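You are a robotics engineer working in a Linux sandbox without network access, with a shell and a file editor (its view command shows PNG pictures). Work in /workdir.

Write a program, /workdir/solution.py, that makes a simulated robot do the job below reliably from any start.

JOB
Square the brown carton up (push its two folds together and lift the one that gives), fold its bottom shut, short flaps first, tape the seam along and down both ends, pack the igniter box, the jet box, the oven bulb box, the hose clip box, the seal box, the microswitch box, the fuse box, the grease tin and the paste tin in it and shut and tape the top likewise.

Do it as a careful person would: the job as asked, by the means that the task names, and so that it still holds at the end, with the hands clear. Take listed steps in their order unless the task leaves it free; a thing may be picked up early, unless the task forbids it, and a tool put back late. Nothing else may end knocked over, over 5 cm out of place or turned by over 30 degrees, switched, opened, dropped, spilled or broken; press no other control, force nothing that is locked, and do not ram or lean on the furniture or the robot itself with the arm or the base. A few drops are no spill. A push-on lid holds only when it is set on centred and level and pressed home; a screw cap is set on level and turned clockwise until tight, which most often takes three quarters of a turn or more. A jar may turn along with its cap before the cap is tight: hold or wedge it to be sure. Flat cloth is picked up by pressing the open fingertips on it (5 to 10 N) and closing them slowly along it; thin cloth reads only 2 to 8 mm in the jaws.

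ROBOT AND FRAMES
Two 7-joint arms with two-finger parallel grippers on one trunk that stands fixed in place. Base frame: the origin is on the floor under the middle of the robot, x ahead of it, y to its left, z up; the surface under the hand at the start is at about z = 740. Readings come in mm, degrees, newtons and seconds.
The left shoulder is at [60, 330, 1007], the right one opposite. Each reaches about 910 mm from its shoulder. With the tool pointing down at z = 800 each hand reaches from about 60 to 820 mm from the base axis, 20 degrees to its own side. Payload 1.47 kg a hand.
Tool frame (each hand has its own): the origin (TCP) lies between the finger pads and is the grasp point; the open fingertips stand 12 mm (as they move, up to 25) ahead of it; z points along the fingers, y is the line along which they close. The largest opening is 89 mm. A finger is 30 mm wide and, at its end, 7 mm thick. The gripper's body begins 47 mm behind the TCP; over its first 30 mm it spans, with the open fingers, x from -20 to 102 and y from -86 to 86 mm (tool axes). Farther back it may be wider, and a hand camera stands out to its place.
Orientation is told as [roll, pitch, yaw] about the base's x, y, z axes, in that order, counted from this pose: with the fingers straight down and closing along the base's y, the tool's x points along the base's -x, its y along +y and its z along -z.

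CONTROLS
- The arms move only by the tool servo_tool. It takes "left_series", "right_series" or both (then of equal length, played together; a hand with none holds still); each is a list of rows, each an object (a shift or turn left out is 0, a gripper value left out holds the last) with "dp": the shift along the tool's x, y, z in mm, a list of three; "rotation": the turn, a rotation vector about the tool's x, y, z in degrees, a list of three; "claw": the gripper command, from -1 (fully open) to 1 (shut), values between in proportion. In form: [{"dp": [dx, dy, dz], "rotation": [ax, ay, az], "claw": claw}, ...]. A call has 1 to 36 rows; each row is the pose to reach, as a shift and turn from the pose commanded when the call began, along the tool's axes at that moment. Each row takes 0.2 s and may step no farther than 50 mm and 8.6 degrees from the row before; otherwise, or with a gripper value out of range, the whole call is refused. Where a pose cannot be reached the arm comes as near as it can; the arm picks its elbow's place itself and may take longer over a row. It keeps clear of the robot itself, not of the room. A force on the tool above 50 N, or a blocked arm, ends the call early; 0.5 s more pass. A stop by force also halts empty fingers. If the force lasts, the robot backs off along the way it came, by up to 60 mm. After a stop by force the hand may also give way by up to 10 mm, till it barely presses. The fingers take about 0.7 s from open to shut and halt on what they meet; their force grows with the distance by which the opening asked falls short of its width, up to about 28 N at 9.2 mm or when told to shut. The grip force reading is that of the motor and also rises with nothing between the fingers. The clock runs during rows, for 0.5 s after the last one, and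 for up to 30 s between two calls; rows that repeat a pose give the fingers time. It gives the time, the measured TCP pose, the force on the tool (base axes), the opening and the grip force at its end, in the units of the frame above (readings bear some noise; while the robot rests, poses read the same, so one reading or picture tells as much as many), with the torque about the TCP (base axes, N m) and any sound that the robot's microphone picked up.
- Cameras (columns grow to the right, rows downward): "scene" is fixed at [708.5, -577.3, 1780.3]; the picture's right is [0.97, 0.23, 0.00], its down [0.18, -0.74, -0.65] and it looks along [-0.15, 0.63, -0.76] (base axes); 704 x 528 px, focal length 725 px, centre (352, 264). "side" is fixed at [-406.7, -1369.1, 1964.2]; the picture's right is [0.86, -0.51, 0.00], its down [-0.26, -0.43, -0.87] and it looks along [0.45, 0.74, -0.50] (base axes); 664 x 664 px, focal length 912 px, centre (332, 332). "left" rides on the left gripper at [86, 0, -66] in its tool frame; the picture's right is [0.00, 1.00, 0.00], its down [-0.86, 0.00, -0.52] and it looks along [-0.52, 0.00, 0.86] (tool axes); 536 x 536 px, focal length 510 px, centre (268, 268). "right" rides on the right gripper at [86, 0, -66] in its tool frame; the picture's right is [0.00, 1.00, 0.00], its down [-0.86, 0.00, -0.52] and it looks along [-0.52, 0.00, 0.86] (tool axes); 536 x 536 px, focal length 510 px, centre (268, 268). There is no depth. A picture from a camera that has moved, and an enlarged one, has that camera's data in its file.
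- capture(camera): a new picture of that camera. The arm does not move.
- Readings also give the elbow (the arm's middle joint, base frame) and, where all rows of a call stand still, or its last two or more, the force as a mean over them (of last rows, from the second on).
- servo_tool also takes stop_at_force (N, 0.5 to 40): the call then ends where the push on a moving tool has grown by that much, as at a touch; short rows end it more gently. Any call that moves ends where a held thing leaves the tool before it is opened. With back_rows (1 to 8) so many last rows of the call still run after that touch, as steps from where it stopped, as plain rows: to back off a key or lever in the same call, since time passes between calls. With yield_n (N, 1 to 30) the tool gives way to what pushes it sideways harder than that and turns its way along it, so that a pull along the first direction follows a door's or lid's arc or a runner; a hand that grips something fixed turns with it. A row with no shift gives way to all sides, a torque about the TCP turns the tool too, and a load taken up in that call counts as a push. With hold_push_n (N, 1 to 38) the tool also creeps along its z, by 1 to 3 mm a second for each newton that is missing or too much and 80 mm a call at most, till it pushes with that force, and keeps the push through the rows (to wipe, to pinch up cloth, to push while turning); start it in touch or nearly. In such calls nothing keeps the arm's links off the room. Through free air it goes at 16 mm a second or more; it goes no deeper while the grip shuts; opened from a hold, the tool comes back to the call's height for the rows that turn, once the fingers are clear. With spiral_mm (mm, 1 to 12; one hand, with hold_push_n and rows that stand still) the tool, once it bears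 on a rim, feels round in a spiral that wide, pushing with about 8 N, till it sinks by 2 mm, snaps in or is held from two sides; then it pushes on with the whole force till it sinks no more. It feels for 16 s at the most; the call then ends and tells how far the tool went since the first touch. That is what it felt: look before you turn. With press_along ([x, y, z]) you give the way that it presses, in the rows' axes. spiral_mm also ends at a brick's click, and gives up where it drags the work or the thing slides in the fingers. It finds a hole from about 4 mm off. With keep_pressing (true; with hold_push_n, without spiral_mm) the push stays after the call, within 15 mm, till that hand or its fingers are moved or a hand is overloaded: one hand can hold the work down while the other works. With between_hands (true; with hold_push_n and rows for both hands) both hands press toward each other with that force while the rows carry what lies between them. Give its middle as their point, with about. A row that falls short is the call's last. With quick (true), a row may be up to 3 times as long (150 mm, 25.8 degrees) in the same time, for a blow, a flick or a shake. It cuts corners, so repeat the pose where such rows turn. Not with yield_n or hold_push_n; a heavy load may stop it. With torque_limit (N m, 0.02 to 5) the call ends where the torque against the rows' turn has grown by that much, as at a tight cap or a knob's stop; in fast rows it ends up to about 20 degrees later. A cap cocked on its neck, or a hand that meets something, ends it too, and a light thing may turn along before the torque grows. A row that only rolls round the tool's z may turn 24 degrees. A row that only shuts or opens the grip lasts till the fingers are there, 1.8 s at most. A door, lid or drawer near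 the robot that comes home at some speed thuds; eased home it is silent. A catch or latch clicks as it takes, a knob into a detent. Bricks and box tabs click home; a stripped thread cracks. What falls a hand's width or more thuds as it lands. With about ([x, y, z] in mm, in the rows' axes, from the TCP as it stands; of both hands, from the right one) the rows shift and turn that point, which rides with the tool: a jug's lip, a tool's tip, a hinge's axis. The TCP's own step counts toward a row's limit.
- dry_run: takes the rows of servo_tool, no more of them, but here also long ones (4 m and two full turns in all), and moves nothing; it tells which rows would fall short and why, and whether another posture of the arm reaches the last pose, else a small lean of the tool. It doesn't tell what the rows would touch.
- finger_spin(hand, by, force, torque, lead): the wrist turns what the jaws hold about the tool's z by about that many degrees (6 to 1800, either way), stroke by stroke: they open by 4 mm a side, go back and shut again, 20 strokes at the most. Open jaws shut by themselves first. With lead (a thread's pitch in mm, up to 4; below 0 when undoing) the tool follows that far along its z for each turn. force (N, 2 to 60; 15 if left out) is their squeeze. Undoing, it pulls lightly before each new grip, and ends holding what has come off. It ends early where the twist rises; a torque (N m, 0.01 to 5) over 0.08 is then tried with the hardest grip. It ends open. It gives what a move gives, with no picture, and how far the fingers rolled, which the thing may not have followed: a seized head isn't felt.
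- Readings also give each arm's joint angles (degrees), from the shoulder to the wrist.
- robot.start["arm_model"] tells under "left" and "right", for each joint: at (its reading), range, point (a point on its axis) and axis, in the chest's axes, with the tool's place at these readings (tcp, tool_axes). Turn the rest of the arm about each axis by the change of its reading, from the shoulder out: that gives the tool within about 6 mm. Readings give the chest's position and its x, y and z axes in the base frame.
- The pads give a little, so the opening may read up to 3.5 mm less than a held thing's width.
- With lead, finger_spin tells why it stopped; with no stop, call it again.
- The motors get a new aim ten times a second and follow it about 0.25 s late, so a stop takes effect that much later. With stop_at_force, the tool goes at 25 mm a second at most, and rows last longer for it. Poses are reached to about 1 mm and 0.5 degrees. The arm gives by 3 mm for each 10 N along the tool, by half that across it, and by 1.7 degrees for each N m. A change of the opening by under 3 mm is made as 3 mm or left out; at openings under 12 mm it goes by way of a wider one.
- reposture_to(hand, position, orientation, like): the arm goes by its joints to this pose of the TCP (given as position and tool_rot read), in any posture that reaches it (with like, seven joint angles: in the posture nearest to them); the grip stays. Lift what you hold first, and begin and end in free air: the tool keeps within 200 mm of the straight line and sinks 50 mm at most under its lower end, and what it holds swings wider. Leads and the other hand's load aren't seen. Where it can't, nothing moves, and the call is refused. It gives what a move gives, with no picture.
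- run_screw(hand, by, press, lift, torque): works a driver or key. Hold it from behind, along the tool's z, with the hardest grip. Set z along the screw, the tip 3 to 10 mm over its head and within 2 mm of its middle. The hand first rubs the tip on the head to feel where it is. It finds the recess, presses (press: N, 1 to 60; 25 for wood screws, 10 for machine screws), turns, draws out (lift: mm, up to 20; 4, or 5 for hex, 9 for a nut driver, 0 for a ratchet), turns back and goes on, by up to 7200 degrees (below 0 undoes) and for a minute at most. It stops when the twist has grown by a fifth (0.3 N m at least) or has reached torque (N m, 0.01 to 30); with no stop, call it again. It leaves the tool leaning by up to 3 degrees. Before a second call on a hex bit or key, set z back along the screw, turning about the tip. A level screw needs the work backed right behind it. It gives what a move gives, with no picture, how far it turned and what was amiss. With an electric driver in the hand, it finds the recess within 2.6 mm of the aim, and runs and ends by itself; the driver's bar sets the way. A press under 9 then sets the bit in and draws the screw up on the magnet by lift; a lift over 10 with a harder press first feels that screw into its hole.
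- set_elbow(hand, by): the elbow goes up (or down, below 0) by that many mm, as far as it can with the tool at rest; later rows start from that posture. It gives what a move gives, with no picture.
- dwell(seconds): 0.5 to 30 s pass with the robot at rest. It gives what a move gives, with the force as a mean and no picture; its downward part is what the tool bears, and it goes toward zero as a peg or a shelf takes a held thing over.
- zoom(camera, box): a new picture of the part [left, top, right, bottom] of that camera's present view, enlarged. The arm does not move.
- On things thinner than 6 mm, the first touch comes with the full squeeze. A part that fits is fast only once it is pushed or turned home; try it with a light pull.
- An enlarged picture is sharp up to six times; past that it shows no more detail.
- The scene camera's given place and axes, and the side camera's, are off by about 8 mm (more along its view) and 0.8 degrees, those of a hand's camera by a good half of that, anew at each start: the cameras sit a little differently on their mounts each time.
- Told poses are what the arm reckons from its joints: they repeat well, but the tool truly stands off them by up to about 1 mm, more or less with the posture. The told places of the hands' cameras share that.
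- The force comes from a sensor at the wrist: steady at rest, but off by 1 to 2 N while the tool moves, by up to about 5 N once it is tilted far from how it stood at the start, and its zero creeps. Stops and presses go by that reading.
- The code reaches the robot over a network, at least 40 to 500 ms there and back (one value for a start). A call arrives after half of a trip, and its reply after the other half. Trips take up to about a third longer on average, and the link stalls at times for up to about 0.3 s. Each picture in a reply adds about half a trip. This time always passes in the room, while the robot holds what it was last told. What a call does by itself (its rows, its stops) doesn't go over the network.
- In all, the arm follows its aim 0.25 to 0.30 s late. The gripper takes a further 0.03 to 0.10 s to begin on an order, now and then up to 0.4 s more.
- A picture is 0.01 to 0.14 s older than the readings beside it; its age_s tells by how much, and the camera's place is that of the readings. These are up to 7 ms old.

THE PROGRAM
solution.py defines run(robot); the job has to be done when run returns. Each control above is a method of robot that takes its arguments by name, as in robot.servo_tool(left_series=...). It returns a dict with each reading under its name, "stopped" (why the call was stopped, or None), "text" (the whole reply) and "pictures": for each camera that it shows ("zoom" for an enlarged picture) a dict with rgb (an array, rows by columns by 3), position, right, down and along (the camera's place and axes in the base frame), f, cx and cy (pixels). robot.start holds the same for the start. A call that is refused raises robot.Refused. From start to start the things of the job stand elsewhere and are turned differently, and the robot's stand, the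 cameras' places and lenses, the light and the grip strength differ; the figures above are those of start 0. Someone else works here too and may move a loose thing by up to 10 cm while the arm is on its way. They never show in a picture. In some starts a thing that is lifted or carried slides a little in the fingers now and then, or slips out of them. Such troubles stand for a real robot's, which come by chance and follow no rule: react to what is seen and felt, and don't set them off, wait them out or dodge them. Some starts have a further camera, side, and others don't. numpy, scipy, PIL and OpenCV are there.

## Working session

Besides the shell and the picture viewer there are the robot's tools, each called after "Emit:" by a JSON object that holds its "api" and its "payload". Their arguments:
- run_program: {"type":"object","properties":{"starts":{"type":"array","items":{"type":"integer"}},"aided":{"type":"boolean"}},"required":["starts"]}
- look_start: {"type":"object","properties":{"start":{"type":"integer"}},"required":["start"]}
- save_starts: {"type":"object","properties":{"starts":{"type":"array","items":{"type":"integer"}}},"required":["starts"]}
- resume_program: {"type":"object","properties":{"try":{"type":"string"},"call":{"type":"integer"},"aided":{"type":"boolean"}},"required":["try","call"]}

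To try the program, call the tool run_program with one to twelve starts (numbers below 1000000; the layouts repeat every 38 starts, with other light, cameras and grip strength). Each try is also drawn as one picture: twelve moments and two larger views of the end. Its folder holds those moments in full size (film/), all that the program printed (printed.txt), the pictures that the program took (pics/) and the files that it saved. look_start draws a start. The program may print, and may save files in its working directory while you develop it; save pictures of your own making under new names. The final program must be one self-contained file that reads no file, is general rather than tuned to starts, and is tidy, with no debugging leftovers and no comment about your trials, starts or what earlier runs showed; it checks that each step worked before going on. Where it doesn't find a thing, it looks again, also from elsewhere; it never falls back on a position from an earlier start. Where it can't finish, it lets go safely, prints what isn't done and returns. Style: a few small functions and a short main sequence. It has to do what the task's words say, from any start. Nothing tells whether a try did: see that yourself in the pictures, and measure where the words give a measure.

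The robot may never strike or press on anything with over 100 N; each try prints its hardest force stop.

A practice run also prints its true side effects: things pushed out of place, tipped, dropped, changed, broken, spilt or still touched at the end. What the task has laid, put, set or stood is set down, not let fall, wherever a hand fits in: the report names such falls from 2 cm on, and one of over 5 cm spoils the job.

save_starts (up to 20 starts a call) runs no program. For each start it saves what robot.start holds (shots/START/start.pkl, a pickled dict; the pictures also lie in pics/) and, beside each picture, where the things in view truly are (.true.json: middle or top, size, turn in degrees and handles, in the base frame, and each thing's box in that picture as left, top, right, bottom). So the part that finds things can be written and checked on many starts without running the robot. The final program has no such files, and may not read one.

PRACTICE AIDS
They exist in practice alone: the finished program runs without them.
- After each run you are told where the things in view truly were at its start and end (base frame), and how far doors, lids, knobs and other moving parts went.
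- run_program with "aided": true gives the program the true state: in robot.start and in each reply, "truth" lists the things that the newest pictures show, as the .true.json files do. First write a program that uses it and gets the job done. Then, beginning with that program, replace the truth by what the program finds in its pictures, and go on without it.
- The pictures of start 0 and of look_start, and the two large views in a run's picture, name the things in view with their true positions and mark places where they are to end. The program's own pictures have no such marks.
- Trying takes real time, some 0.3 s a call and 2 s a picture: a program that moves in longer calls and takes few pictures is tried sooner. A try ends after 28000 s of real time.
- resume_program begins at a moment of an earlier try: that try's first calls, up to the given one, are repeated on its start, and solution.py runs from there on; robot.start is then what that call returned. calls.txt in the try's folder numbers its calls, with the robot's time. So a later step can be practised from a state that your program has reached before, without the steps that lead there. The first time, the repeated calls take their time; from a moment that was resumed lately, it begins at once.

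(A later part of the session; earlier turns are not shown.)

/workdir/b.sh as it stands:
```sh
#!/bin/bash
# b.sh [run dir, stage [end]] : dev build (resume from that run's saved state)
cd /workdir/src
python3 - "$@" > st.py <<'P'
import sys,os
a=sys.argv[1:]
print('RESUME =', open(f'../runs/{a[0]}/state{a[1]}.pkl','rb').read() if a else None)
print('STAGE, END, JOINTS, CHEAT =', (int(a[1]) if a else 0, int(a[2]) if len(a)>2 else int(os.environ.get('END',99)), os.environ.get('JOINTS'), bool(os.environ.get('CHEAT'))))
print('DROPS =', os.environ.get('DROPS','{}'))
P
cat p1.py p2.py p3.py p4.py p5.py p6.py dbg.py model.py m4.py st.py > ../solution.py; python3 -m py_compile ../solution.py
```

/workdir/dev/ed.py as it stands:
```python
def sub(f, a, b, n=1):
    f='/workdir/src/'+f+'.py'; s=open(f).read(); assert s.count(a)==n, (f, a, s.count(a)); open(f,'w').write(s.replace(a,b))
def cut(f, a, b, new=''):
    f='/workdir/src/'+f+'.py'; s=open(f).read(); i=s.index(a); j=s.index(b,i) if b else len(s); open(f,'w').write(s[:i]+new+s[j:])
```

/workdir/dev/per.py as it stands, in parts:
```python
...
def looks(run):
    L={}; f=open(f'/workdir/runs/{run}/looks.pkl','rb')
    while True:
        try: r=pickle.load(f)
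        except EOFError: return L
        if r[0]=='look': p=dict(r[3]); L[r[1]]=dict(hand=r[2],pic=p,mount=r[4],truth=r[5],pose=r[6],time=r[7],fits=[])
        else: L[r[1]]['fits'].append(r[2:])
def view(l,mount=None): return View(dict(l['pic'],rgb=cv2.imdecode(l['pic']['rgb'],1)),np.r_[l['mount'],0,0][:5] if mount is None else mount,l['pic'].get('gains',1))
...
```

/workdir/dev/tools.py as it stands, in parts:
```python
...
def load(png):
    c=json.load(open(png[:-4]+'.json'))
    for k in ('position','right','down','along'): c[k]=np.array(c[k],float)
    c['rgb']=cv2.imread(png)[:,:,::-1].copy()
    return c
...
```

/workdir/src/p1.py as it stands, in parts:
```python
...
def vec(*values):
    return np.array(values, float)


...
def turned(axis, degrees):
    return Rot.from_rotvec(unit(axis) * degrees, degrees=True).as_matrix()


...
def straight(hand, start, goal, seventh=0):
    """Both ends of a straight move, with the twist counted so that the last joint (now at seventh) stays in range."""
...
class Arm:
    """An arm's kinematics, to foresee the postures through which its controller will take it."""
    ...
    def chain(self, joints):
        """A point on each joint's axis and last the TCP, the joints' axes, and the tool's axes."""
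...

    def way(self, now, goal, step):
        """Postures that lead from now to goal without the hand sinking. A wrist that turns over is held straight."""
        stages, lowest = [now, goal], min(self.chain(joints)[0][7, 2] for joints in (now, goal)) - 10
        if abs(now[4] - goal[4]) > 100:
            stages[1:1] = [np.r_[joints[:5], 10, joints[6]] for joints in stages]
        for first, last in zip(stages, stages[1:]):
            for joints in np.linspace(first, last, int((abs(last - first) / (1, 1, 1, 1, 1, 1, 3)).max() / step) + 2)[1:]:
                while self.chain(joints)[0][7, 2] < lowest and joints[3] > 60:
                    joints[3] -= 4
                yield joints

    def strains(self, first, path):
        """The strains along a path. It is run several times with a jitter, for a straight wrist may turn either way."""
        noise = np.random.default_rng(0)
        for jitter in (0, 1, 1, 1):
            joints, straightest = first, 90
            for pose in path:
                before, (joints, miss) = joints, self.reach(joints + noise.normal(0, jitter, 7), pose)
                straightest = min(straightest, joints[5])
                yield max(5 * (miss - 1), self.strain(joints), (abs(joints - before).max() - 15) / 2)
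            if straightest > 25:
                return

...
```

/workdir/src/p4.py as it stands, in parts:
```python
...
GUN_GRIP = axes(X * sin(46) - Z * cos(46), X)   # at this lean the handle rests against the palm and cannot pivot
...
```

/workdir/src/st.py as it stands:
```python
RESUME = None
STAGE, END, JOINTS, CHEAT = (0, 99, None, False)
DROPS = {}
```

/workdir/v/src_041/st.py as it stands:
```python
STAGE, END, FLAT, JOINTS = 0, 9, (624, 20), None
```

```bash
cd /workdir && cat src/p3.py && cat src/dbg.py src/m4.py && cat dev/gf.py dev/sum.py dev/gt.py
```

```text
# ---------------------------------------------------------------- the carton

class Carton:
    """The carton in some form and place. In its frame a runs toward the robot and c across to the right."""

    def __init__(self, place, form):
        self.place, self.form = place, form
        self.a, self.c = heading(place[2]), heading(place[2] + 90)
        self.top = BOTTOM_UP if form.lower == OPEN else UPRIGHT
        self.middle = HALF_LONG if form.stand == "on end" else self.top - HIGH / 2 - CARD / 2

    def at(self, a, c, height):
        return put(vec(a, c, height), self.place)

    def covers(self, point):
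        offset = vec(*(point - self.place)[:2], 0)
        return abs(offset @ self.a) < HALF_LONG and abs(offset @ self.c) < HALF_WIDE

    def with_flaps(self, upper):
        return Carton(self.place, self.form._replace(upper=upper))


def find_carton(bot, *guesses, doubt=0):
    """Which of the guessed cartons is there, and where exactly. The first has to match better by doubt."""
    for twist, distance in ((100, 450), (40, 500), (-70, 520), (100, 600)):
        view = watch(bot, "left", guesses[0].at(0, 0, guesses[0].middle + 30), distance, twist)
        matches = [view.find(carton_shape(guess.form), TAN, guess.place, 120, 24) for guess in guesses]
        for match, guess in zip(matches, guesses): judge("carton", match, guess.form)  #D
        best = int(np.argmax([match.score - doubt * (match is matches[0]) for match in matches]))
        if CHEAT: return cheat(bot, guesses[0], matches[0])  #D
        if matches[best].score > SURE["carton"]:
            return Carton(matches[best].place, guesses[best].form)
    raise Trouble("the carton was not found in the form that it should have")


def work(bot, box, goal, step, *details):
    """Does a step that should make the carton into goal; looks whether it did, and tries again if not."""
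    for _ in range(3):
        doubt = 0
        try:
            step(bot, box, goal, *details)
        except Trouble as trouble:
            print(f"{step.__name__}: {trouble}")
            log(bot, f"TROUBLE {trouble}")  #D
            bot.back_off()
            doubt = 0.1
        bot.park("right")
        box = find_carton(bot, goal, box, doubt=doubt)
        if box.form == goal.form:
            return box
    raise Trouble("the carton did not take the form that it should have")


def square_up(bot, flat, _):
    """Pushes the folds together till the carton opens, bends it past square and stands it on a short wall."""
    def folds(left, right, left_tilt, right_tilt, depth):
        corner = vec(-15, 0, tip(36) - depth)
        return dict(left=placed(left, leaning(flat.c, left_tilt), corner),
                    right=placed(right, leaning(-flat.c, right_tilt), corner))

    def level(gap, height, tilt=0):
        return folds(flat.at(0, -gap / 2, height), flat.at(0, gap / 2, height), tilt, tilt, 0)

    def bent(foot, long_slope, short_slope, left_tilt, right_tilt):
        left = flat.at(0, foot - LONG * cos(long_slope), 5 + LONG * sin(long_slope))
        right = flat.at(0, foot + WIDE * cos(short_slope), 5 + WIDE * sin(short_slope))
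        squeeze = 3 * unit(right - left)
        return folds(left + squeeze, right - squeeze, left_tilt, right_tilt, 14)

    bot.fly(above(level(320, 0), TABLE + 250), level(382, 3, -8), level(305, 100), bent(-100, 75, 53, 10, 30),
            bent(-65, 82, 7, 15, 18), widths=dict(left=36, right=36))
    bot.move(level(320, 64))
    bot.move(level(320, 18, -8), level(386, 18, -8), level(382, 18, -8), step=6)    # this makes room for the fingers
    bot.approach(level(382, 3, -8))
    log(bot, "at folds")  #D
    bot.move(level(368, 2, -6), level(353, 2), level(353, 79), level(305, 102), step=6)
    log(bot, "popped")  #D
    bot.move(level(305, 88), step=4)        # the carton meets the table, and the fingers slide farther down the folds
    log(bot, "sunk")  #D
    bot.move(bent(0, 35, 55, 0, 0), bent(-45, 55, 60, 10, 15), bent(-100, 75, 53, 10, 30), step=10)
    bot.wait(8)
    log(bot, "bent")  #D
    bot.move(bent(-75, 88, 38, 10, 30), step=8)
    log(bot, "38")  #D
    bot.move(bent(-65, 88, 20, 15, 28), step=8)
    log(bot, "20")  #D
    bot.move(bent(-65, 82, 7, 15, 18), step=8)
    log(bot, "stood")  #D
    bot.move(dict(left=shifted(bot.aim["left"], -45 * flat.c - 12 * Z), right=shifted(bot.aim["right"], 45 * flat.c)), step=3)
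    log(bot, "off")  #D
    bot.lift(*HANDS)


def clasp(point, across, roll, gap):
    """Both hands' poses with the fingertips on the long walls, rolled about the line between them."""
    down, corner = turned(across, roll) @ -Z, vec(-15, 0, tip(72))
    return {hand: placed(point - (HALF_WIDE + gap) * inward, leaning(inward, 31, down), corner)
            for hand, inward in (("left", across), ("right", -across))}


def tumble(bot, start, end, a, up, least):
    """Lifts the carton between the hands, rolls it a quarter turn away from the robot and sets it down.

    a and up tell where the hands take it, from the middle of its walls; they begin rolled by least or more."""
    first, last = start.at(a, 0, start.middle + up), end.at(-up, 0, end.middle + a)
    top = [vec(*point[:2], TABLE + 210) for point in (first, last)]
    roll = next((roll for roll in range(least, 75, 2) if all(
        stretch(hand, pose) < REACH for hand, pose in clasp(top[1], end.c, roll - 90, 30).items())), 75)
    beside, clear = clasp(first, start.c, roll, 30), clasp(last, end.c, roll - 90, 18)
    path = [clasp(top[0] + k * (top[1] - top[0]), unit(start.c + k * (end.c - start.c)), roll - 90 * k, -6)
            for k in np.linspace(0, 1, 19)]
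    bot.fly(above(beside), beside, clasp(first, start.c, roll, -6), *path, clear, above(clear), widths=dict(left=72, right=72))
    bot.approach(beside)
    bot.move(clasp(first, start.c, roll, -6), step=5)
    log(bot, f"clasped {roll}")  #D
    bot.move(*path, clasp(last + 15 * Z, end.c, roll - 90, -6), step=15)
    log(bot, "rolled")  #D
    bot.move(clasp(last, end.c, roll - 90, -6), step=4)
    log(bot, "down")  #D
    bot.move(clear, step=6)
    bot.lift(*HANDS)


def shift(bot, start, end):
    """Takes the carton between the hands and sets it down a little aside."""
    def both(box, gap, up=0):
        return clasp(box.at(0, 0, box.middle + 25 + up), box.c, 15, gap)

    bot.fly(above(both(start, 30)), both(start, 30), both(end, 18), widths=dict(left=72, right=72))
    bot.approach(both(start, 30))
    bot.move(both(start, -6), both(start, -6, 6), both(end, -6, 6), step=5, turn=3)
    log(bot, "shifted")  #D
    bot.move(both(end, -6), both(end, 18), step=5)
    bot.lift(*HANDS)


def fold_short_flaps(bot, box, _):
    """Folds both short flaps in at once: so far past level that they spring back to level, or till they meet an item."""
    hinge, reach, past = LONG / 2 + CARD / 2, 50, 62

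    def both(a, height):
        return {hand: eased(hand, placed(box.at(end * a, 0, box.top - 4 + height), axes(-Z, end * box.a), tip(0) * Z))
                for hand, end in (("left", 1), ("right", -1))}

    arc = [both(hinge + 17 - reach * sin(angle), reach * cos(angle)) for angle in (-15, 0, 20, 40, 60)]
    deep = both(hinge - 15 - reach * cos(past), -reach * sin(past))
    bot.fly(above(arc[0], TABLE + box.top + 125), arc[0], deep, widths=dict(left=0, right=0))
    bot.approach(arc[0])
    bot.move(*arc[1:], both(70, 4), step=6)
    bot.move(both(70, -30), deep, step=5, stop_at_force=8)
    bot.wait(6)
    log(bot, "short")  #D
    bot.move(both(70, 30), both(110, 100), step=10)
    bot.lift(*HANDS)
    log(bot, "short rest")  #D


def fold_long_flaps(bot, box, goal):
    """Folds both long flaps inward, so far that they spring back to the goal's angle."""
    def both(angle, away=0):
        poses = {}
        for hand, outward in (("left", -box.c), ("right", box.c)):
            flap, rotation = Z * cos(angle) - outward * sin(angle), leaning(-outward, 30)
            point = 50 * flap if angle > -30 else FLAP * flap + 20 * rotation[:, 2]     # a low flap rides on the shank
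            point = box.at(0, 0, box.top - CARD / 2) + (HALF_WIDE - CARD / 2 + away) * outward + point
            poses[hand] = placed(point + 2 * (outward * cos(angle) + Z * sin(angle)), rotation, vec(-15, 0, tip(0)))
        return poses

    angles = np.linspace(box.form.upper[1] - 17, 20 + 1.35 * goal.form.upper[1], 10)
    stroke = [both(angles[0], 20 if angles[0] < -30 else 5), *map(both, angles)]
    high = above(stroke[0], TABLE + box.top + 125)
    bot.fly(high, stroke[0], stroke[-1], widths=dict(left=0, right=0))
    if box.form.lower == SHUT and goal.form.upper == HALF_SHUT:
        tuck(bot, box, [dict(left=poses["left"]) for poses in stroke[:9]])
        bot.move(dict(right=high["right"]), widths=dict(right=0))
        for poses in stroke[:9]:
            poses["left"] = bot.aim["left"]
    bot.approach(stroke[0])
    bot.move(*stroke[1:], step=6)
    bot.wait(4)
    log(bot, "long")  #D
    if goal.form.upper == HALF_SHUT and min(bot.force(hand)[2] for hand in HANDS) < 5:
        raise Trouble("the long flaps are not under the fingers")
    bot.lift(*HANDS)
    log(bot, "long rest")  #D


def tuck(bot, box, stroke):
    """Holds the short flaps down, which items may have kept high, while the left hand folds its flap over their edges."""
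    high, low = (dict(right=eased("right", placed(box.at(0, 30, box.top + height), axes(-Z, box.c), tip(89) * Z)))
                 for height in (125, -32))
    bot.move(high, step=25, widths=dict(right=89))
    bot.move(low, step=5, stop_at_force=9)
    log(bot, "holding")  #D
    bot.approach(stroke[0])
    bot.move(*stroke[1:], step=6)
    log(bot, "tucked")  #D
    bot.move(high, step=15)
    log(bot, "tuck rest")  #D


def spread_long_flaps(bot, box, _):
    """Bends both long flaps outward, so that a hand fits into the carton."""
    def both(out, height):
        return {hand: eased(hand, placed(box.at(0, side * (WIDE / 2 + out), UPRIGHT + height),
                                         leaning(-side * box.c, 15), tip(0) * Z))
                for hand, side in (("left", -1), ("right", 1))}

    bot.fly(above(both(-30, 110)), both(42, -14), widths=dict(left=0, right=0))
    bot.move(both(-30, 110))
    bot.approach(both(-30, 52))
    bot.move(both(-5, 50), both(15, 40), both(32, 22), both(42, 0), both(42, -14), step=6)
    bot.wait(5)
    log(bot, "spread")  #D
    bot.move(both(42, 0), both(30, 30), both(10, 100), step=10)
    bot.lift(*HANDS)
    log(bot, "spread rest")  #D


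def say(*a):
    with open('log.txt', 'a') as f: print(*a, file=f)

def T(r): return {t['name'].replace('brown carton ', ''): t for t in r['truth']}
def log(b, tag=''):
    r = b.last; t = T(r) if 'truth' in r else {}; c = t.get('brown carton')
    s = ' '.join(f"{k.replace('bottom','b').replace('top','t').replace(' flap','').replace(' ','_')}={v['now']:.0f}" for k, v in t.items() if 'now' in v and (abs(v['now'] - 90) > 2.5 if 'wall' in k else abs(v['now']) > 2 and abs(v['now'] - 90.3) > 1.5))
    for h in HANDS:
        e = b.pose(h)[0] - b.aim[h][0]; a = np.degrees(Rot.from_matrix(b.pose(h)[1] @ b.aim[h][1].T).magnitude())
        if np.linalg.norm(e) > 6 or a > 3: s += f' ERR-{h[0]}{np.round(e).astype(int).tolist()}/{a:.0f}'
    if r['left_elbow'][1] > 400 or r['right_elbow'][1] < -480: s += f" ELB{r['left_elbow']}{r['right_elbow']}"
    extra = [l[:330] for l in r['text'].split('\n') if not l.startswith(('time_s', 'left_', 'right_', 'chest', 'left joints', 'right joints'))]
    if JOINTS: s += ' J' + str([round(x) for x in r[JOINTS + '_joint angles']])
    f = lambda h: ','.join(f'{x:.0f}' for x in b.force(h))
    say(f"#{COUNT(b)} {tag} F {f('left')} | {f('right')} {s}", (*[round(x) for x in c['centre']], round(c['yaw']), round(c['tilt'])) if c else '', *extra)
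def COUNT(b): return round(b.last['time_s'])
JOINTS = None
def snap(b, point, r, cams=('side',)):
    for cam in cams:
        try: p = b.robot.capture(camera=cam)['pictures'][cam]
        except b.robot.Refused: continue
        d = point - p['position']; z = d @ p['along']; u, v, k = p['cx'] + p['f'] * (d @ p['right']) / z, p['cy'] + p['f'] * (d @ p['down']) / z, p['f'] * r / z
        b.robot.zoom(camera=cam, box=[int(max(0, u - k)), int(max(0, v - k)), int(u + k), int(v + k)])
def record(b, before, part):
    import pickle
    with open('rec.pkl', 'ab') as f:
        for h in part: pickle.dump((h, before[0][h + '_joint angles'], before[1][h], part[h], b.last[h + '_joint angles'], b.last[h + '_elbow'], b.last['stopped'], b.last['time_s']), f)

SEEN = {}
def keep(b, hand, reply):
    import pickle
    SEEN.clear(); SEEN.update(T(reply) if 'truth' in reply else {}); SEEN['n'] = keep.n = getattr(keep, 'n', 0) + 1
    p = dict(reply['pictures'][hand], gains=b.gains[hand]); p['rgb'] = cv2.imencode('.png', p['rgb'])[1]
    with open('looks.pkl', 'ab') as f: pickle.dump(('look', keep.n, hand, p, b.mounts[hand].copy(), dict(SEEN), b.pose(hand), b.last['time_s']), f)
def true_place(name, like, form=None):
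    if name == 'tape gun': name = 'red tape gun'
    if name != 'carton':
        t = SEEN.get(name); return t and vec(*t['centre'][:2], like[2] if 'tin' in name else like[2] + wrap(t['yaw'] - like[2], 180))
    c, k = SEEN.get('brown carton'), SEEN.get('back wall')
    if not c: return None
    p = vec(*c['centre'])
    if p[2] < 750: return vec(*(p + 75 * heading(c['yaw']))[:2], like[2] + wrap(c['yaw'] - 90 - like[2], 180))
    if k: q = vec(*k['centre']); return vec(*((p + q) / 2)[:2], like[2] + wrap(bearing(q - p) - 90 - like[2], 180))
    yaw = like[2] + wrap(c['yaw'] - like[2], 90)
    return vec(*(p + 76.8 * heading(yaw + 90) * np.sign((vec(*like[:2], 0) - p) @ heading(yaw + 90)))[:2], yaw)
def judge(name, match, form=None):
    import pickle
    t = true_place(name, match.place, form); e = None if t is None else match.place - t
    with open('looks.pkl', 'ab') as f: pickle.dump(('fit', SEEN['n'], name, form and tuple(form), match.score, match.place, t), f)
    if name in ITEMS and not form and (match.score < 0.8 and (e is None or abs(e).max() > 20) or match.score > 0.95 and e is not None and abs(e).max() < 2.5): return
    say(f"   see {SEEN['n']} {name} {form[1:] if form else ''} {match.score:.2f}", match.place.round() if e is None else 'err %.1f %.1f %.1f' % tuple(e))
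def cheat(b, guess, match):
    t = true_place('carton', guess.place)
    return Carton(match.place if t is None or abs(match.place - t).max() < 6 else t, guess.form)
def inside(box):
    for k, t in SEEN.items():
        if k in ITEMS: d = vec(*t['centre']) - box.at(0, 0, 0); say('  in', k, np.round([d @ box.a, d @ box.c, d[2] - ITEMS[k].size[2] / 2]), ITEMS[k].slot, t.get('tilt'))

def drop(bot, stations):
    """dev: opens the fingers on the way, where the hand first comes within DROPS[0] of the goal"""
    drop.n = getattr(drop, 'n', 0) + 1
    if drop.n not in DROPS: return
    path = route(bot.aim, stations[:-1], 22, 7, {h: bot.joints(h)[6] for h in HANDS})['left']; box = drop.box
    k = next((i for i, (p, r) in enumerate(path) if (p - box.at(0, 0, 0)) @ box.c > DROPS[drop.n]), len(path) - 1)
    bot.play(dict(left=path[:k + 1])); bot.carrying = None; bot.grip('left', 89)
    raise Slipped('dropped at %s' % ((path[k][0] - box.at(0, 0, 0)) @ turned(Z, box.place[2])).round())

def resume(bot, steps):
    import pickle
    S = pickle.loads(RESUME); bot.mounts = {h: np.r_[m, 0, 0][:5] for h, m in S['mounts'].items()}; bot.gains = S.get('gains', bot.gains); del steps[:STAGE]
    return Room(Carton(S['flat'], FLAT), S['gun'], Solid(*S['foot']) if np.ndim(S['foot']) else Solid(S['foot'] + 290, S['flat'][1] - 200, 0, 300, 405, 280, slant=0.55)), Carton(S['box'][0], Form(*S['box'][1]))
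def stage(bot, room, box, k):
    import pickle
    say('== stage', k, 'at', bot.last['time_s'])
    pickle.dump(dict(mounts=bot.mounts, gains=bot.gains, box=(box.place, tuple(box.form)), flat=room.flat.place, gun=room.gun, foot=tuple(room.board)), open(f'state{k}.pkl', 'wb'))
    return k <= END
"""records the right arm's flights with the gun: v/flights.pkl"""
import sys,pickle; sys.argv=sys.argv[:1]
import fake,numpy as np
from fake import S
REC=[]
_p=S['Arm'].posture
def posture(a,now,path,up):
    q=_p(a,now,path,up)
    if a.hand=='right' and np.any(up): REC.append((CUR[0],fake.STAGE[0],now.copy(),q.copy(),path,fake.NOW['gun'].copy(),a))
    return q
S['Arm'].posture=posture; CUR=[0]
S['fill']=lambda bot,box,room:box.with_flaps(S['SPREAD'])
for i in (8,13,27,6,10,21,37,11):
    CUR[0]=i; fake.one(i)
A=REC[0][6]
pickle.dump([r[:6] for r in REC],open('/workdir/v/flights.pkl','wb'))
np.set_printoptions(precision=0,suppress=True,linewidth=200)
for i,st,now,q,path,gun,a in REC:
    if i not in (8,27,13): continue
    W=[now]+list(a.way(now,q,45)); out=[]
    for j in W:
        P,_,T=a.chain(j); G=T@S['GUN_GRIP'].T; out.append(str((P[7]+G@(S['vec'](20,0,0)-S['HANDLE'])).round().astype(int).tolist()).replace(' ','')+'%.1f'%G[2,2])
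    print(i,st,gun,now,q,*out)
import sys,re,glob
for d in sorted(glob.glob(f'/workdir/runs/{sys.argv[1]}*')):
    if len(sys.argv)>2 and d.split('start')[1] not in sys.argv[2:]: continue
    print('=====',d[14:]); st=0; out=[]; last=None
    for l in open(d+'/log.txt'):
        l=l.rstrip(); m=None
        if l.startswith('== stage'): st=int(l.split()[2]); continue
        short=re.sub(r'ERR-\S+ |F \S+ \| \S+ ','',l)
        if re.search('TROUBLE|STOP|SLIPPED|poor|other slot|room -|thud|ELB',l) and 'SOUND' not in l: m=short[:230]
        elif l.startswith('refused'): m='refused '+l.split()[1]
        elif l.startswith('strain') and int(l.split()[2])>45: m=l[:18]
        elif l.startswith('LENGTHS'): m=' '.join(re.findall(r'\d+(?=\))',l)) or l; m='LEN '+m
        elif 'short rest' in l and re.search(r'(left|right)_[tb]=',l): m='rest '+' '.join(re.findall(r'(?:left|right)_[tb]=\S+',l))
        elif ' picked ' in l and float(l.split()[3])<5: m='missed'
        elif '  down ' in l and not -5<=float(l.split()[2])<=3: m=short[:40]
        elif ' gun ' in l and l[0]=='#' and st==2: m='grip '+l.split()[3]
        elif ' cut ' in l and 'snap' in l and 'cut 42' not in l: m=short[:34]
        elif l.startswith('  in '):
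            v=[float(x) for x in re.findall(r'-?\d+\.?\d*',l.split('[',1)[1])]
            if max(abs(v[0]-v[3]),abs(v[1]-v[4]))>7 or len(v)>5 and v[5]>12: m=l[2:]
        elif 'see' in l and ('carton' in l or 'gun' in l):
            k=l.split()[1]; sc=re.search(r' (-?\d\.\d\d) ',l); e=re.search(r'err (\S+) (\S+) (\S+)',l)
            if k!=last:
                first=float(sc[1])
                if e and (max(abs(float(e[1])),abs(float(e[2])))>5.5 or abs(float(e[3]))>2) or first<(0.62 if 'carton' in l else 0.85): m=l.strip()
            elif float(sc[1])>first-0.04: m=f'see {k} close {first} vs {sc[1]}'
            last=k
        elif 'see' in l and 'err' in l:
            sc=float(re.search(r' (-?\d\.\d\d) ',l)[1]); e=[abs(float(x)) for x in l.split()[-3:]]
            if sc>0.9 and max(e)>5: m=l.strip()
        if m: out.append(f'{st}:{m}')
    print(' | '.join(out)); print('last stage',st, open(d+'/printed.txt').read()[-300:].strip())
import sys,pickle,glob
for d in sorted(glob.glob(f'/workdir/runs/{sys.argv[1]}*')):
    f=open(d+'/looks.pkl','rb'); last=None; out=[]
    st=[(float(l.split()[4]),l.split()[2]) for l in open(d+'/log.txt') if l.startswith('== stage')]
    while True:
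        try: r=pickle.load(f)
        except EOFError: break
        g=r[0]=='look' and r[5].get('red tape gun')
        if g and g['centre'][2]<775:
            p=(round(g['centre'][0]),round(g['centre'][1]),round(g['yaw']))
            if not last or max(abs(a-b) for a,b in zip(p,last))>1: out.append(f"s{([s for t,s in st if t<=r[7]] or ['-'])[-1]}@{r[7]:.0f}{p}".replace(' ',''))
            last=p
    print(d[14:],*out)
```

```bash
cd /workdir && ls runs/046_start8 | head -20; cd dev && cat > gw.py <<'E'
import sys,pickle; sys.path.insert(0,'/workdir')
import numpy as np, solution as S
m=pickle.loads(S.MODEL); A=S.Arm('right',m['right'],np.array([0,0,1007.]))
np.set_printoptions(precision=0,suppress=True,linewidth=200)
print(A.limits.T)
for i,st,now,q,path,gun in pickle.load(open('/workdir/v/flights.pkl','rb')):
    if i not in (8,27,13): continue
    W=[now]+list(A.way(now,q,45)); out=[]
    for j in W:
        P,_,T=A.chain(j); G=T@S.GUN_GRIP.T; out.append(str((P[7]+G@(S.vec(20,0,0)-S.HANDLE)).round().astype(int).tolist()).replace(' ','')+'%.1f'%G[2,2])
    print(i,st,gun,now,q,*out)
E
python3 gw.py
```

```text
calls.txt
film
film.png
log.txt
looks.pkl
pics
printed.txt
rec.pkl
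solution.py
state0.pkl
state1.pkl
state2.pkl
[[-175. -116. -175.   -3. -175.  -95. -175.]
 [ 175.  118.  175.  181.  175.  178.  175.]]
8 2 [ 684. -204.   22.] [ -2.   2.  14. 128.  57.   8. -64.] [ -5.  28.  10.  62.  38.  77. 104.] [702,-197,987]1.0 [783,-149,1063]0.4 [723,-164,1080]-0.0
8 2 [ 684. -204.   22.] [ 21. -31.  -3. 128.  36.  52. 102.] [  3.   2.   8. 128.  57.   8. -64.] [492,-123,1109]-0.0 [646,-146,1083]0.6 [702,-197,987]1.0
8 6 [ 684. -204.   22.] [ -2.   2.  14. 128.  57.   8. -64.] [ 23.  29. -31.  75.  59.  78.  89.] [702,-197,987]1.0 [778,-202,1003]0.4 [722,-165,1006]0.0
8 6 [ 684. -204.   22.] [121. -55. -56. 111. 129. -57. -11.] [ 90.  15. -83. 125.  78.  22. -76.] [492,-123,1035]-0.0 [685,-152,1096]0.5 [702,-197,987]1.0
13 2 [ 546. -291.    5.] [  2. -29.   5. 162.  27.   1. -24.] [-30.  22.  30.  73.  33.  80.  98.] [566,-289,987]1.0 [685,-260,1021]0.6 [686,-260,1080]-0.0
13 2 [ 546. -291.    5.] [ -0. -40.  -2. 132.  42.  69.  88.] [  6. -30.  -2. 163.  10.   0. -12.] [455,-219,1109]0.0 [553,-309,1030]0.6 [566,-289,987]1.0
13 6 [ 546. -291.    5.] [  2. -29.   5. 162.  27.   1. -24.] [-17.  19.  11.  85.  42.  74.  87.] [566,-289,987]1.0 [670,-287,991]0.6 [686,-260,1006]-0.0
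13 6 [ 546. -291.    5.] [ 99. -58. -50. 117. 143. -58. -28.] [  64.  -29.  -41.  144.  107.  -30. -108.] [455,-219,1035]-0.0 [566,-289,987]1.0
27 2 [ 486. -117.    5.] [ 22. -33.   6. 159. -52.  17.  69.] [-30.  29.  58.  76.  13.  62. 120.] [505,-115,987]1.0 [638,-127,1009]0.8 [685,-86,1080]0.0
27 2 [ 486. -117.    5.] [ 14. -32.  14. 129.  42.  48. 108.] [ 26. -32.   2. 158. -56.  19.  72.] [454,-45,1109]-0.0 [508,-142,1058]0.5 [532,-163,1036]0.9 [505,-115,987]1.0
27 6 [ 486. -117.    5.] [ 22. -33.   6. 159. -52.  17.  69.] [ 56.  33. -65.  84.  75.  81.  88.] [505,-115,987]1.0 [500,-82,1007]1.0 [671,-195,1053]0.7 [786,-340,1079]0.2 [846,-345,1214]-0.3 [817,-205,1084]-0.1 [685,-86,1006]-0.0
27 6 [ 486. -117.    5.] [122. -39. -58. 111. 138. -46.  -7.] [ 50. -12.   3. 140. 116. -36. -82.] [454,-45,1035]-0.0 [496,-95,1086]0.6 [505,-115,987]1.0
```

```bash
cd /workdir && cp -r src v/src_060 && cp v/fake.txt v/fake_old.txt && cd dev && python3 - <<'E'
from ed import *
cut('p1','    def way(self','    def strains(','''    def way(self, now, goal, step):
        """Postures that lead from now to goal with the TCP near a straight line. A wrist that turns over is held straight."""
        stages = [now, goal]
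        if abs(now[4] - goal[4]) > 100:
            stages[1:1] = [np.r_[joints[:5], 10, joints[6]] for joints in stages]
        way = np.concatenate([np.linspace(first, last, int((abs(last - first) / (1, 1, 1, 1, 1, 1, 3)).max() / step) + 2)[1:]
                              for first, last in zip(stages, stages[1:])])
        for joints, point in zip(way, np.linspace(self.chain(now)[0][7], self.chain(goal)[0][7], len(way) + 1)[1:]):
            for _ in range(3):
                points, shafts, _ = self.chain(joints)
                joints[:4] += np.degrees(np.linalg.pinv(np.cross(shafts, points[7] - points[:7])[:4].T) @ (point - points[7]))
            yield joints

''')
E
cd .. && ./b.sh && cd dev && python3 gw.py | tail -12; cut -c1-220 ../v/fake_old.txt | head -50
```

```text
8 2 [ 684. -204.   22.] [ -2.   2.  14. 128.  57.   8. -64.] [ -5.  28.  10.  62.  38.  77. 104.] [702,-197,987]1.0 [744,-197,1044]0.4 [723,-164,1080]-0.0
8 2 [ 684. -204.   22.] [ 21. -31.  -3. 128.  36.  52. 102.] [  3.   2.   8. 128.  57.   8. -64.] [492,-123,1109]-0.0 [622,-175,1064]0.5 [702,-197,987]1.0
8 6 [ 684. -204.   22.] [ -2.   2.  14. 128.  57.   8. -64.] [ 23.  29. -31.  75.  59.  78.  89.] [702,-197,987]1.0 [743,-196,1005]0.4 [722,-165,1006]0.0
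8 6 [ 684. -204.   22.] [121. -55. -56. 111. 129. -57. -11.] [ 90.  15. -83. 125.  78.  22. -76.] [492,-123,1035]-0.0 [624,-187,1043]0.6 [702,-197,987]1.0
13 2 [ 546. -291.    5.] [  2. -29.   5. 162.  27.   1. -24.] [-30.  22.  30.  73.  33.  80.  98.] [566,-289,987]1.0 [648,-304,1040]0.6 [686,-260,1080]-0.0
13 2 [ 546. -291.    5.] [ -0. -40.  -2. 132.  42.  69.  88.] [  6. -30.  -2. 163.  10.   0. -12.] [455,-219,1109]0.0 [529,-276,1062]0.6 [566,-289,987]1.0
13 6 [ 546. -291.    5.] [  2. -29.   5. 162.  27.   1. -24.] [-17.  19.  11.  85.  42.  74.  87.] [566,-289,987]1.0 [648,-301,1001]0.6 [686,-260,1006]-0.0
13 6 [ 546. -291.    5.] [ 99. -58. -50. 117. 143. -58. -28.] [  64.  -29.  -41.  144.  107.  -30. -108.] [455,-219,1035]-0.0 [566,-289,987]1.0
27 2 [ 486. -117.    5.] [ 22. -33.   6. 159. -52.  17.  69.] [-30.  29.  58.  76.  13.  62. 120.] [505,-115,987]1.0 [618,-144,1054]0.8 [685,-86,1080]0.0
27 2 [ 486. -117.    5.] [ 14. -32.  14. 129.  42.  48. 108.] [ 26. -32.   2. 158. -56.  19.  72.] [454,-45,1109]-0.0 [486,-95,1076]0.5 [504,-113,1043]0.9 [505,-115,987]1.0
27 6 [ 486. -117.    5.] [ 22. -33.   6. 159. -52.  17.  69.] [ 56.  33. -65.  84.  75.  81.  88.] [505,-115,987]1.0 [544,-106,1005]1.0 [585,-130,1002]0.7 [604,-130,984]0.1 [509,-40,1001]-0.5 [651,-87,992]-0.2 [685,-86,1006]-0.0
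27 6 [ 486. -117.    5.] [122. -39. -58. 111. 138. -46.  -7.] [ 50. -12.   3. 140. 116. -36. -82.] [454,-45,1035]-0.0 [500,-103,1031]0.7 [505,-115,987]1.0
8 5 fold_long_flaps: the long flaps are not under the fingers
8 5 fold_long_flaps: the long flaps are not under the fingers
8 5 fold_long_flaps: the long flaps are not under the fingers
8 5 Stopped, because the carton did not take the form that it should have. Not done: fold its top shut, tape its top
```

```bash
cd /workdir/dev && grep -n "wrist_force\|def \|^S\[" fake.py | cut -c1-200
```

```text
7:def step(a,q,p,R):
21:    def __init__(s,i,t):
30:    def dwell(s,**k): return dict(s.state)
31:    def set_elbow(s,hand,by):
39:    def reposture_to(s,hand,position,orientation,like):
50:    def who(s):
55:    def report(s,h):
58:    def servo_tool(s,**k):
78:    def capture(s,**k): return dict(pictures=s.start['pictures'],truth=[dict(v,name=n) for n,v in s.t.items() if n in S['ITEMS'] or 'gun' in n])
84:def say(*a):
87:S['log']=S['record']=S['snap']=S['judge']=S['inside']=lambda *a:None; S['say']=say; S['Bot'].press=lambda *a:0.0; S['CHEAT']=False
88:S['open']=lambda *a:open('/dev/null','wb'); S['print']=say
90:    def __init__(s,bot,hand): s.pose=bot.pose(hand)
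91:    def find(s,shape,colour,guess,reach,swing): return S['Match'](1.2,NOW['gun'] if len(shape)==4 else NOW['flat'] if STAGE[0]<0 else guess)
93:    def project(s,P):
95:def find_item(view,guesses,reach,swing):
101:def fb(*a): x=_fb(*a); return x
102:S['find_board']=fb
103:def tl(bot,box,end,_t=S['tape_length']):
107:S['tape_length']=tl
109:def wk(bot,box,goal,step,*d):
115:S['work']=wk; S['Bot'].force=lambda b,h:S['vec'](0,0,10)
116:S['calibrate']=lambda *a:np.zeros(5); S['true_aim']=lambda b,p:[S['watch'](b,'left',S['put'](0*S['Z'],p),450,t) for t in (-80,100)]; S['balance']=lambda *a:1
117:def stuck(p,box,_s=S['Packer'].stuck):
121:S['Packer'].stuck=stuck
122:S['Bot'].look=lambda bot,hand:FV(bot,hand); S['find_item']=find_item
123:def layout(i):
127:def one(i):
```

```bash
cd /workdir/dev && export OMP_NUM_THREADS=1 && time python3 fake.py > ../v/f_new.txt; cp ../v/fake.txt ../v/fake_new.txt; cp ../src/p1.py ../v/p1_new.py; cp ../v/src_060/p1.py ../src/p1.py; cd ..; ./b.sh; cd dev; python3 fake.py > ../v/f_old.txt; cp ../v/p1_new.py ../src/p1.py; cd ..; ./b.sh; wc v/f_new.txt v/f_old.txt v/fake.txt v/fake_new.txt; echo OLD; cut -c1-260 v/f_old.txt | head -24; echo NEW; cut -c1-260 v/f_new.txt | head -24
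```

```text
   23   110   909 v/f_new.txt
   17    80   642 v/f_old.txt
  482  5351 20905 v/fake.txt
  510  5708 22564 v/fake_new.txt
 1032 11249 45020 total
OLD
skip 2 skip 4 skip 28 skip 34 
find_things l  wall[5] 27@8,9@16,5@31
find_things/fly l  wall[5] 27@8,9@16,5@31
tumble0 l  q4[1] 166@10
take_gun r  q4[4] 168@13,167@11,167@17
tape_seam2/fly r  inv[1] 52@10
lay_gun/fly r  wall[4] 25@19,17@33,12@13
lay_gun r  q4[7] 169@24,169@1,169@18 err[1] 12@20
return_gun r  q4[5] 168@13,167@17,167@24 jump[2] 43@33,42@31
tumble3 r  q4[2] 166@33,166@19 hit[1] -6@21
fill/fly l  wall[1] 3@6
fill l  wall[3] 6@31,5@6,1@8
pick_up l  wall[2] 8@6,3@8
lower l  wall[3] 8@31,6@6,2@8
release l  wall[1] 8@31
tape_seam6/fly r  inv[3] 31@27,30@14,30@10
tape_seam6 r  lim[4] -0@7,-0@16,-1@10 wall[4] 20@19,17@33,12@13
NEW
skip 2 skip 4 skip 28 skip 34 
find_things l  wall[5] 27@8,9@16,5@31
find_things/fly l  wall[5] 27@8,9@16,5@31
find_gun/fly r  low[1] 201@27
tumble0 l  q4[1] 166@10
take_gun r  q4[4] 168@13,167@11,167@17
tape_seam2/fly r  inv[1] 51@10
tape_seam2 r  lim[1] -1@10
lay_gun/fly r  wall[4] 20@19,17@33,12@13
lay_gun r  q4[5] 169@1,168@13,167@11 err[1] 12@20 jump[1] 50@30
return_gun r  q4[4] 168@13,167@17,167@15 jump[4] 48@30,46@6,43@33
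tumble3/fly l  wall[10] 105@8,72@12,71@32 low[2] 649@31,558@20
tumble3 l  wall[9] 105@8,79@18,76@12
tumble3 r  q4[3] 168@33,167@19,167@13 hit[1] -6@21
find_carton3/fly l  wall[8] 67@30,34@18,33@29
survey/fly l  wall[6] 140@6,42@1,40@12 low[1] 119@18
survey l  wall[2] 37@8,5@12
fill/fly l  wall[1] 3@6
fill l  wall[3] 6@31,5@6,1@8
pick_up l  wall[2] 8@6,3@8
lower l  wall[3] 8@31,6@6,2@8
release l  wall[1] 8@31
tape_seam6 r  lim[5] -0@7,-0@16,-0@27 wall[4] 20@19,17@33,12@13
real	2m52.633s
user	5m33.227s
sys	0m3.902s
```

```bash
cd /workdir && cp v/src_060/p1.py src/p1.py && python3 - <<'E'
from PIL import Image
import glob
ims=[Image.open(sorted(glob.glob(f'shots/{k}/pics/*scene*.png')+glob.glob(f'shots/{k}/*scene*.png'))[0]) for k in (8,27,13,6)]
W=Image.new('RGB',(1408,1056))
for i,m in enumerate(ims): W.paste(m,((i%2)*704,(i//2)*528))
W.resize((1126,845)).save('v/a.png')
E
```

```text
(no output)
```

View /workdir/v/a.png

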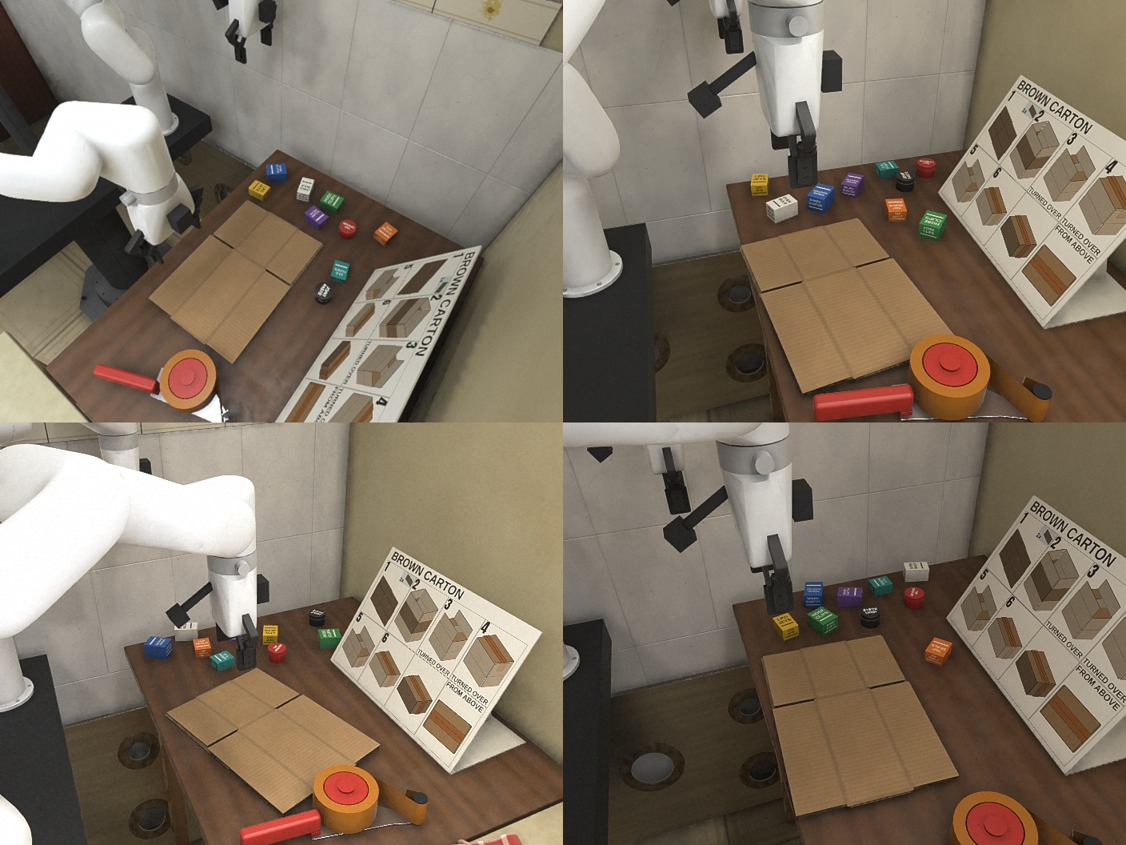

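```bash
cd /workdir && cat dev/per.py | head -40; tail -12 runs/046_start8/log.txt | cut -c1-250; sed -n 112,135p runs/046_start8/calls.txt | cut -c1-150
```

```text
import sys, json, time; sys.path.insert(0,'/workdir/dev')
import tools
exec(open('/workdir/src/p1.py').read()+open('/workdir/src/p2.py').read())
np.set_printoptions(precision=1,suppress=True,linewidth=200)
def draw(view, fits, crop=None, k=2):
    im=cv2.resize(view.raw[:,:,::-1],None,fx=k,fy=k,interpolation=cv2.INTER_CUBIC)
    for shape,place in fits:
        r=max(np.linalg.norm(p[..., :2], axis=-1).max() for p in shape)
        for u,v in (view.project(put(view.trace(shape,place,r/25)[0],place))+0.5)*k-0.5: cv2.circle(im,(int(round(u)),int(round(v))),1,(0,255,0),-1)
    return im
def things(f): return {t['name']:t for t in json.load(open(f[:-4]+'.true.json'))['things']}
import pickle
def looks(run):
    L={}; f=open(f'/workdir/runs/{run}/looks.pkl','rb')
    while True:
        try: r=pickle.load(f)
        except EOFError: return L
        if r[0]=='look': p=dict(r[3]); L[r[1]]=dict(hand=r[2],pic=p,mount=r[4],truth=r[5],pose=r[6],time=r[7],fits=[])
        else: L[r[1]]['fits'].append(r[2:])
def view(l,mount=None): return View(dict(l['pic'],rgb=cv2.imdecode(l['pic']['rgb'],1)),np.r_[l['mount'],0,0][:5] if mount is None else mount,l['pic'].get('gains',1))
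def true_mount(L,hand='left'):
    """mount from items at their true places"""
    V=[]
    for l in L.values():
        if l['hand']!=hand: continue
        v=None
        for name,form,score,place,t in l['fits']:
            if 'box' in name and t is not None and score>1.1 and abs(place-t).max()<9:
                v=v or view(l); V.append((v,v.snap(item_shape(name),place,2),t))
    r=least_squares(lambda m:np.concatenate([v.misses(p,t,m) for v,p,t in V]),np.zeros(6),loss='soft_l1',f_scale=.7)
    return r.x,np.abs(r.fun).mean(),len(V)
   see 20 tape gun  0.57 [ 791. -315.   21.]
#345 TROUBLE the tape gun was not found F 0,0,0 | 0,0,0 front_b=53 back_b=53 (591, 104, 866, 166, 90)
   see 21 carton ((90, 90), (0, 0)) 0.76 err 4.9 -1.8 1.7
   see 21 carton ((90, 50), (0, 0)) 0.91 err 4.8 -0.8 1.5
   see 22 tape gun  0.41 err -63.3 -1.0 27.3
   see 23 tape gun  0.38 err -179.3 -22.8 -7.4
   see 24 tape gun  0.68 [ 799. -319.   32.]
   see 25 tape gun  0.57 [ 791. -315.   21.]
#380 TROUBLE the tape gun was not found F 0,0,0 | -0,0,0 front_b=53 back_b=53 (591, 104, 866, 166, 90)
   see 26 carton ((90, 90), (0, 0)) 0.76 err 5.1 -1.8 1.7
   see 26 carton ((90, 50), (0, 0)) 0.90 err 4.9 -1.3 2.2
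#391 TROUBLE FINAL the carton did not take the form that it should have F 1,0,0 | -0,-0,0 front_b=53 back_b=53 (591, 104, 866, 166, 90)
112 263.1 s servo_tool
113 264.1 s servo_tool
114 266.8 s servo_tool
115 268.0 s servo_tool
116 269.2 s servo_tool
117 270.2 s servo_tool
118 271.2 s servo_tool
119 272.2 s servo_tool
120 275.0 s reposture_to
121 277.8 s reposture_to
122 279.4 s servo_tool
123 281.2 s servo_tool
124 282.6 s servo_tool
125 283.6 s servo_tool
126 284.7 s servo_tool
127 287.1 s reposture_to
128 288.9 s servo_tool
129 289.9 s servo_tool
130 291.6 s reposture_to
131 293.2 s servo_tool
132 293.4 s capture
133 297.0 s reposture_to
134 298.0 s servo_tool
135 298.2 s capture
```

```bash
cd /workdir/dev && cat sh.py | head -20; python3 - <<'E'
from per import *
L=looks('046_start8')
for k,l in L.items():
    g=l['truth'].get('red tape gun')
    if g and k>=13: print(k,l['hand'],round(l['time']),{a:g[a] for a in g if a not in('name','box')})
E
python3 sh.py 046_start8 3 440 14 17 18
```

```text
from per import *
# sh.py run cols size k...
L=looks(sys.argv[1]); n=int(sys.argv[2]); S=int(sys.argv[3]); ims=[]
for k in sys.argv[4:]:
    im=cv2.resize(cv2.imdecode(L[int(k)]['pic']['rgb'],1)[:,:,::-1],(S,S),interpolation=cv2.INTER_AREA); cv2.putText(im,k,(4,16),0,.55,(0,255,255),2); ims.append(im)
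ims+=[0*ims[0]]*(-len(ims)%n); cv2.imwrite('/workdir/v/a.png',np.vstack([np.hstack(ims[i:i+n]) for i in range(0,len(ims),n)]))
13 right 298 {'centre': [859.0, -297.0, 767.0], 'size': [307.0, 125.0, 58.0], 'yaw': -172.0, 'tilt': 176, 'foot_top_z': [727.0, 808.0], 'handles': [[954.0, -301.0, 761.0]]}
17 right 330 {'centre': [859.0, -297.0, 767.0], 'size': [307.0, 125.0, 58.0], 'yaw': -172.0, 'tilt': 176, 'foot_top_z': [727.0, 808.0], 'handles': [[954.0, -301.0, 761.0]]}
18 right 334 {'centre': [859.0, -297.0, 767.0], 'size': [307.0, 125.0, 58.0], 'yaw': -172.0, 'tilt': 176, 'foot_top_z': [727.0, 808.0], 'handles': [[954.0, -301.0, 761.0]]}
22 right 363 {'centre': [859.0, -297.0, 767.0], 'size': [307.0, 125.0, 58.0], 'yaw': -172.0, 'tilt': 176, 'foot_top_z': [727.0, 808.0], 'handles': [[954.0, -301.0, 761.0]]}
23 right 368 {'centre': [859.0, -297.0, 767.0], 'size': [307.0, 125.0, 58.0], 'yaw': -172.0, 'tilt': 176, 'foot_top_z': [727.0, 808.0], 'handles': [[954.0, -301.0, 761.0]]}
```

View /workdir/v/a.png

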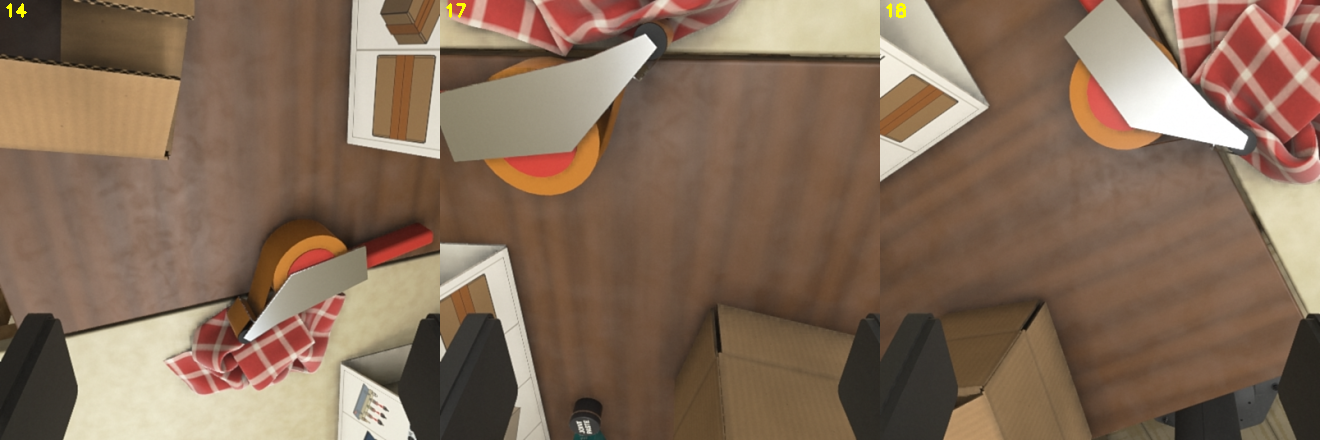

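```bash
cd /workdir/dev && python3 - <<'E'
from per import *
L=looks('046_start8')
def back(v,uv,z):
    d=v.frame@np.r_[(np.array(uv)-v.centre)/v.focus,1]; return v.position+d*(z-v.position[2])/d[2]
k=536/440
for n,pts in ((18,[(1065,38),(1103,0),(1185,85),(1249,140),(1243,149),(1128,126)]),(17,[(455,161),(574,150),(658,48),(651,36),(575,62)]),(14,[(364,246),(367,279),(290,321),(248,340),(243,334),(287,278)])):
    v=view(L[n]); off={14:0,17:440,18:880}[n]
    P=np.array([back(v,((x-off)*k,y*k),796) for x,y in pts])
    print(n,((P-vec(859,-297,0))@turned(Z,-172)*(1,-1,0))[:,:2].round().tolist())
E
```

```text
18 [[-37.0, 22.0], [-39.0, -26.0], [66.0, -40.0], [142.0, -57.0], [146.0, -49.0], [63.0, 24.0]]
17 [[-37.0, 21.0], [67.0, 22.0], [146.0, -46.0], [142.0, -55.0], [84.0, -45.0]]
14 [[-36.0, 25.0], [-36.0, -29.0], [78.0, -54.0], [140.0, -61.0], [144.0, -48.0], [71.0, 17.0]]
```

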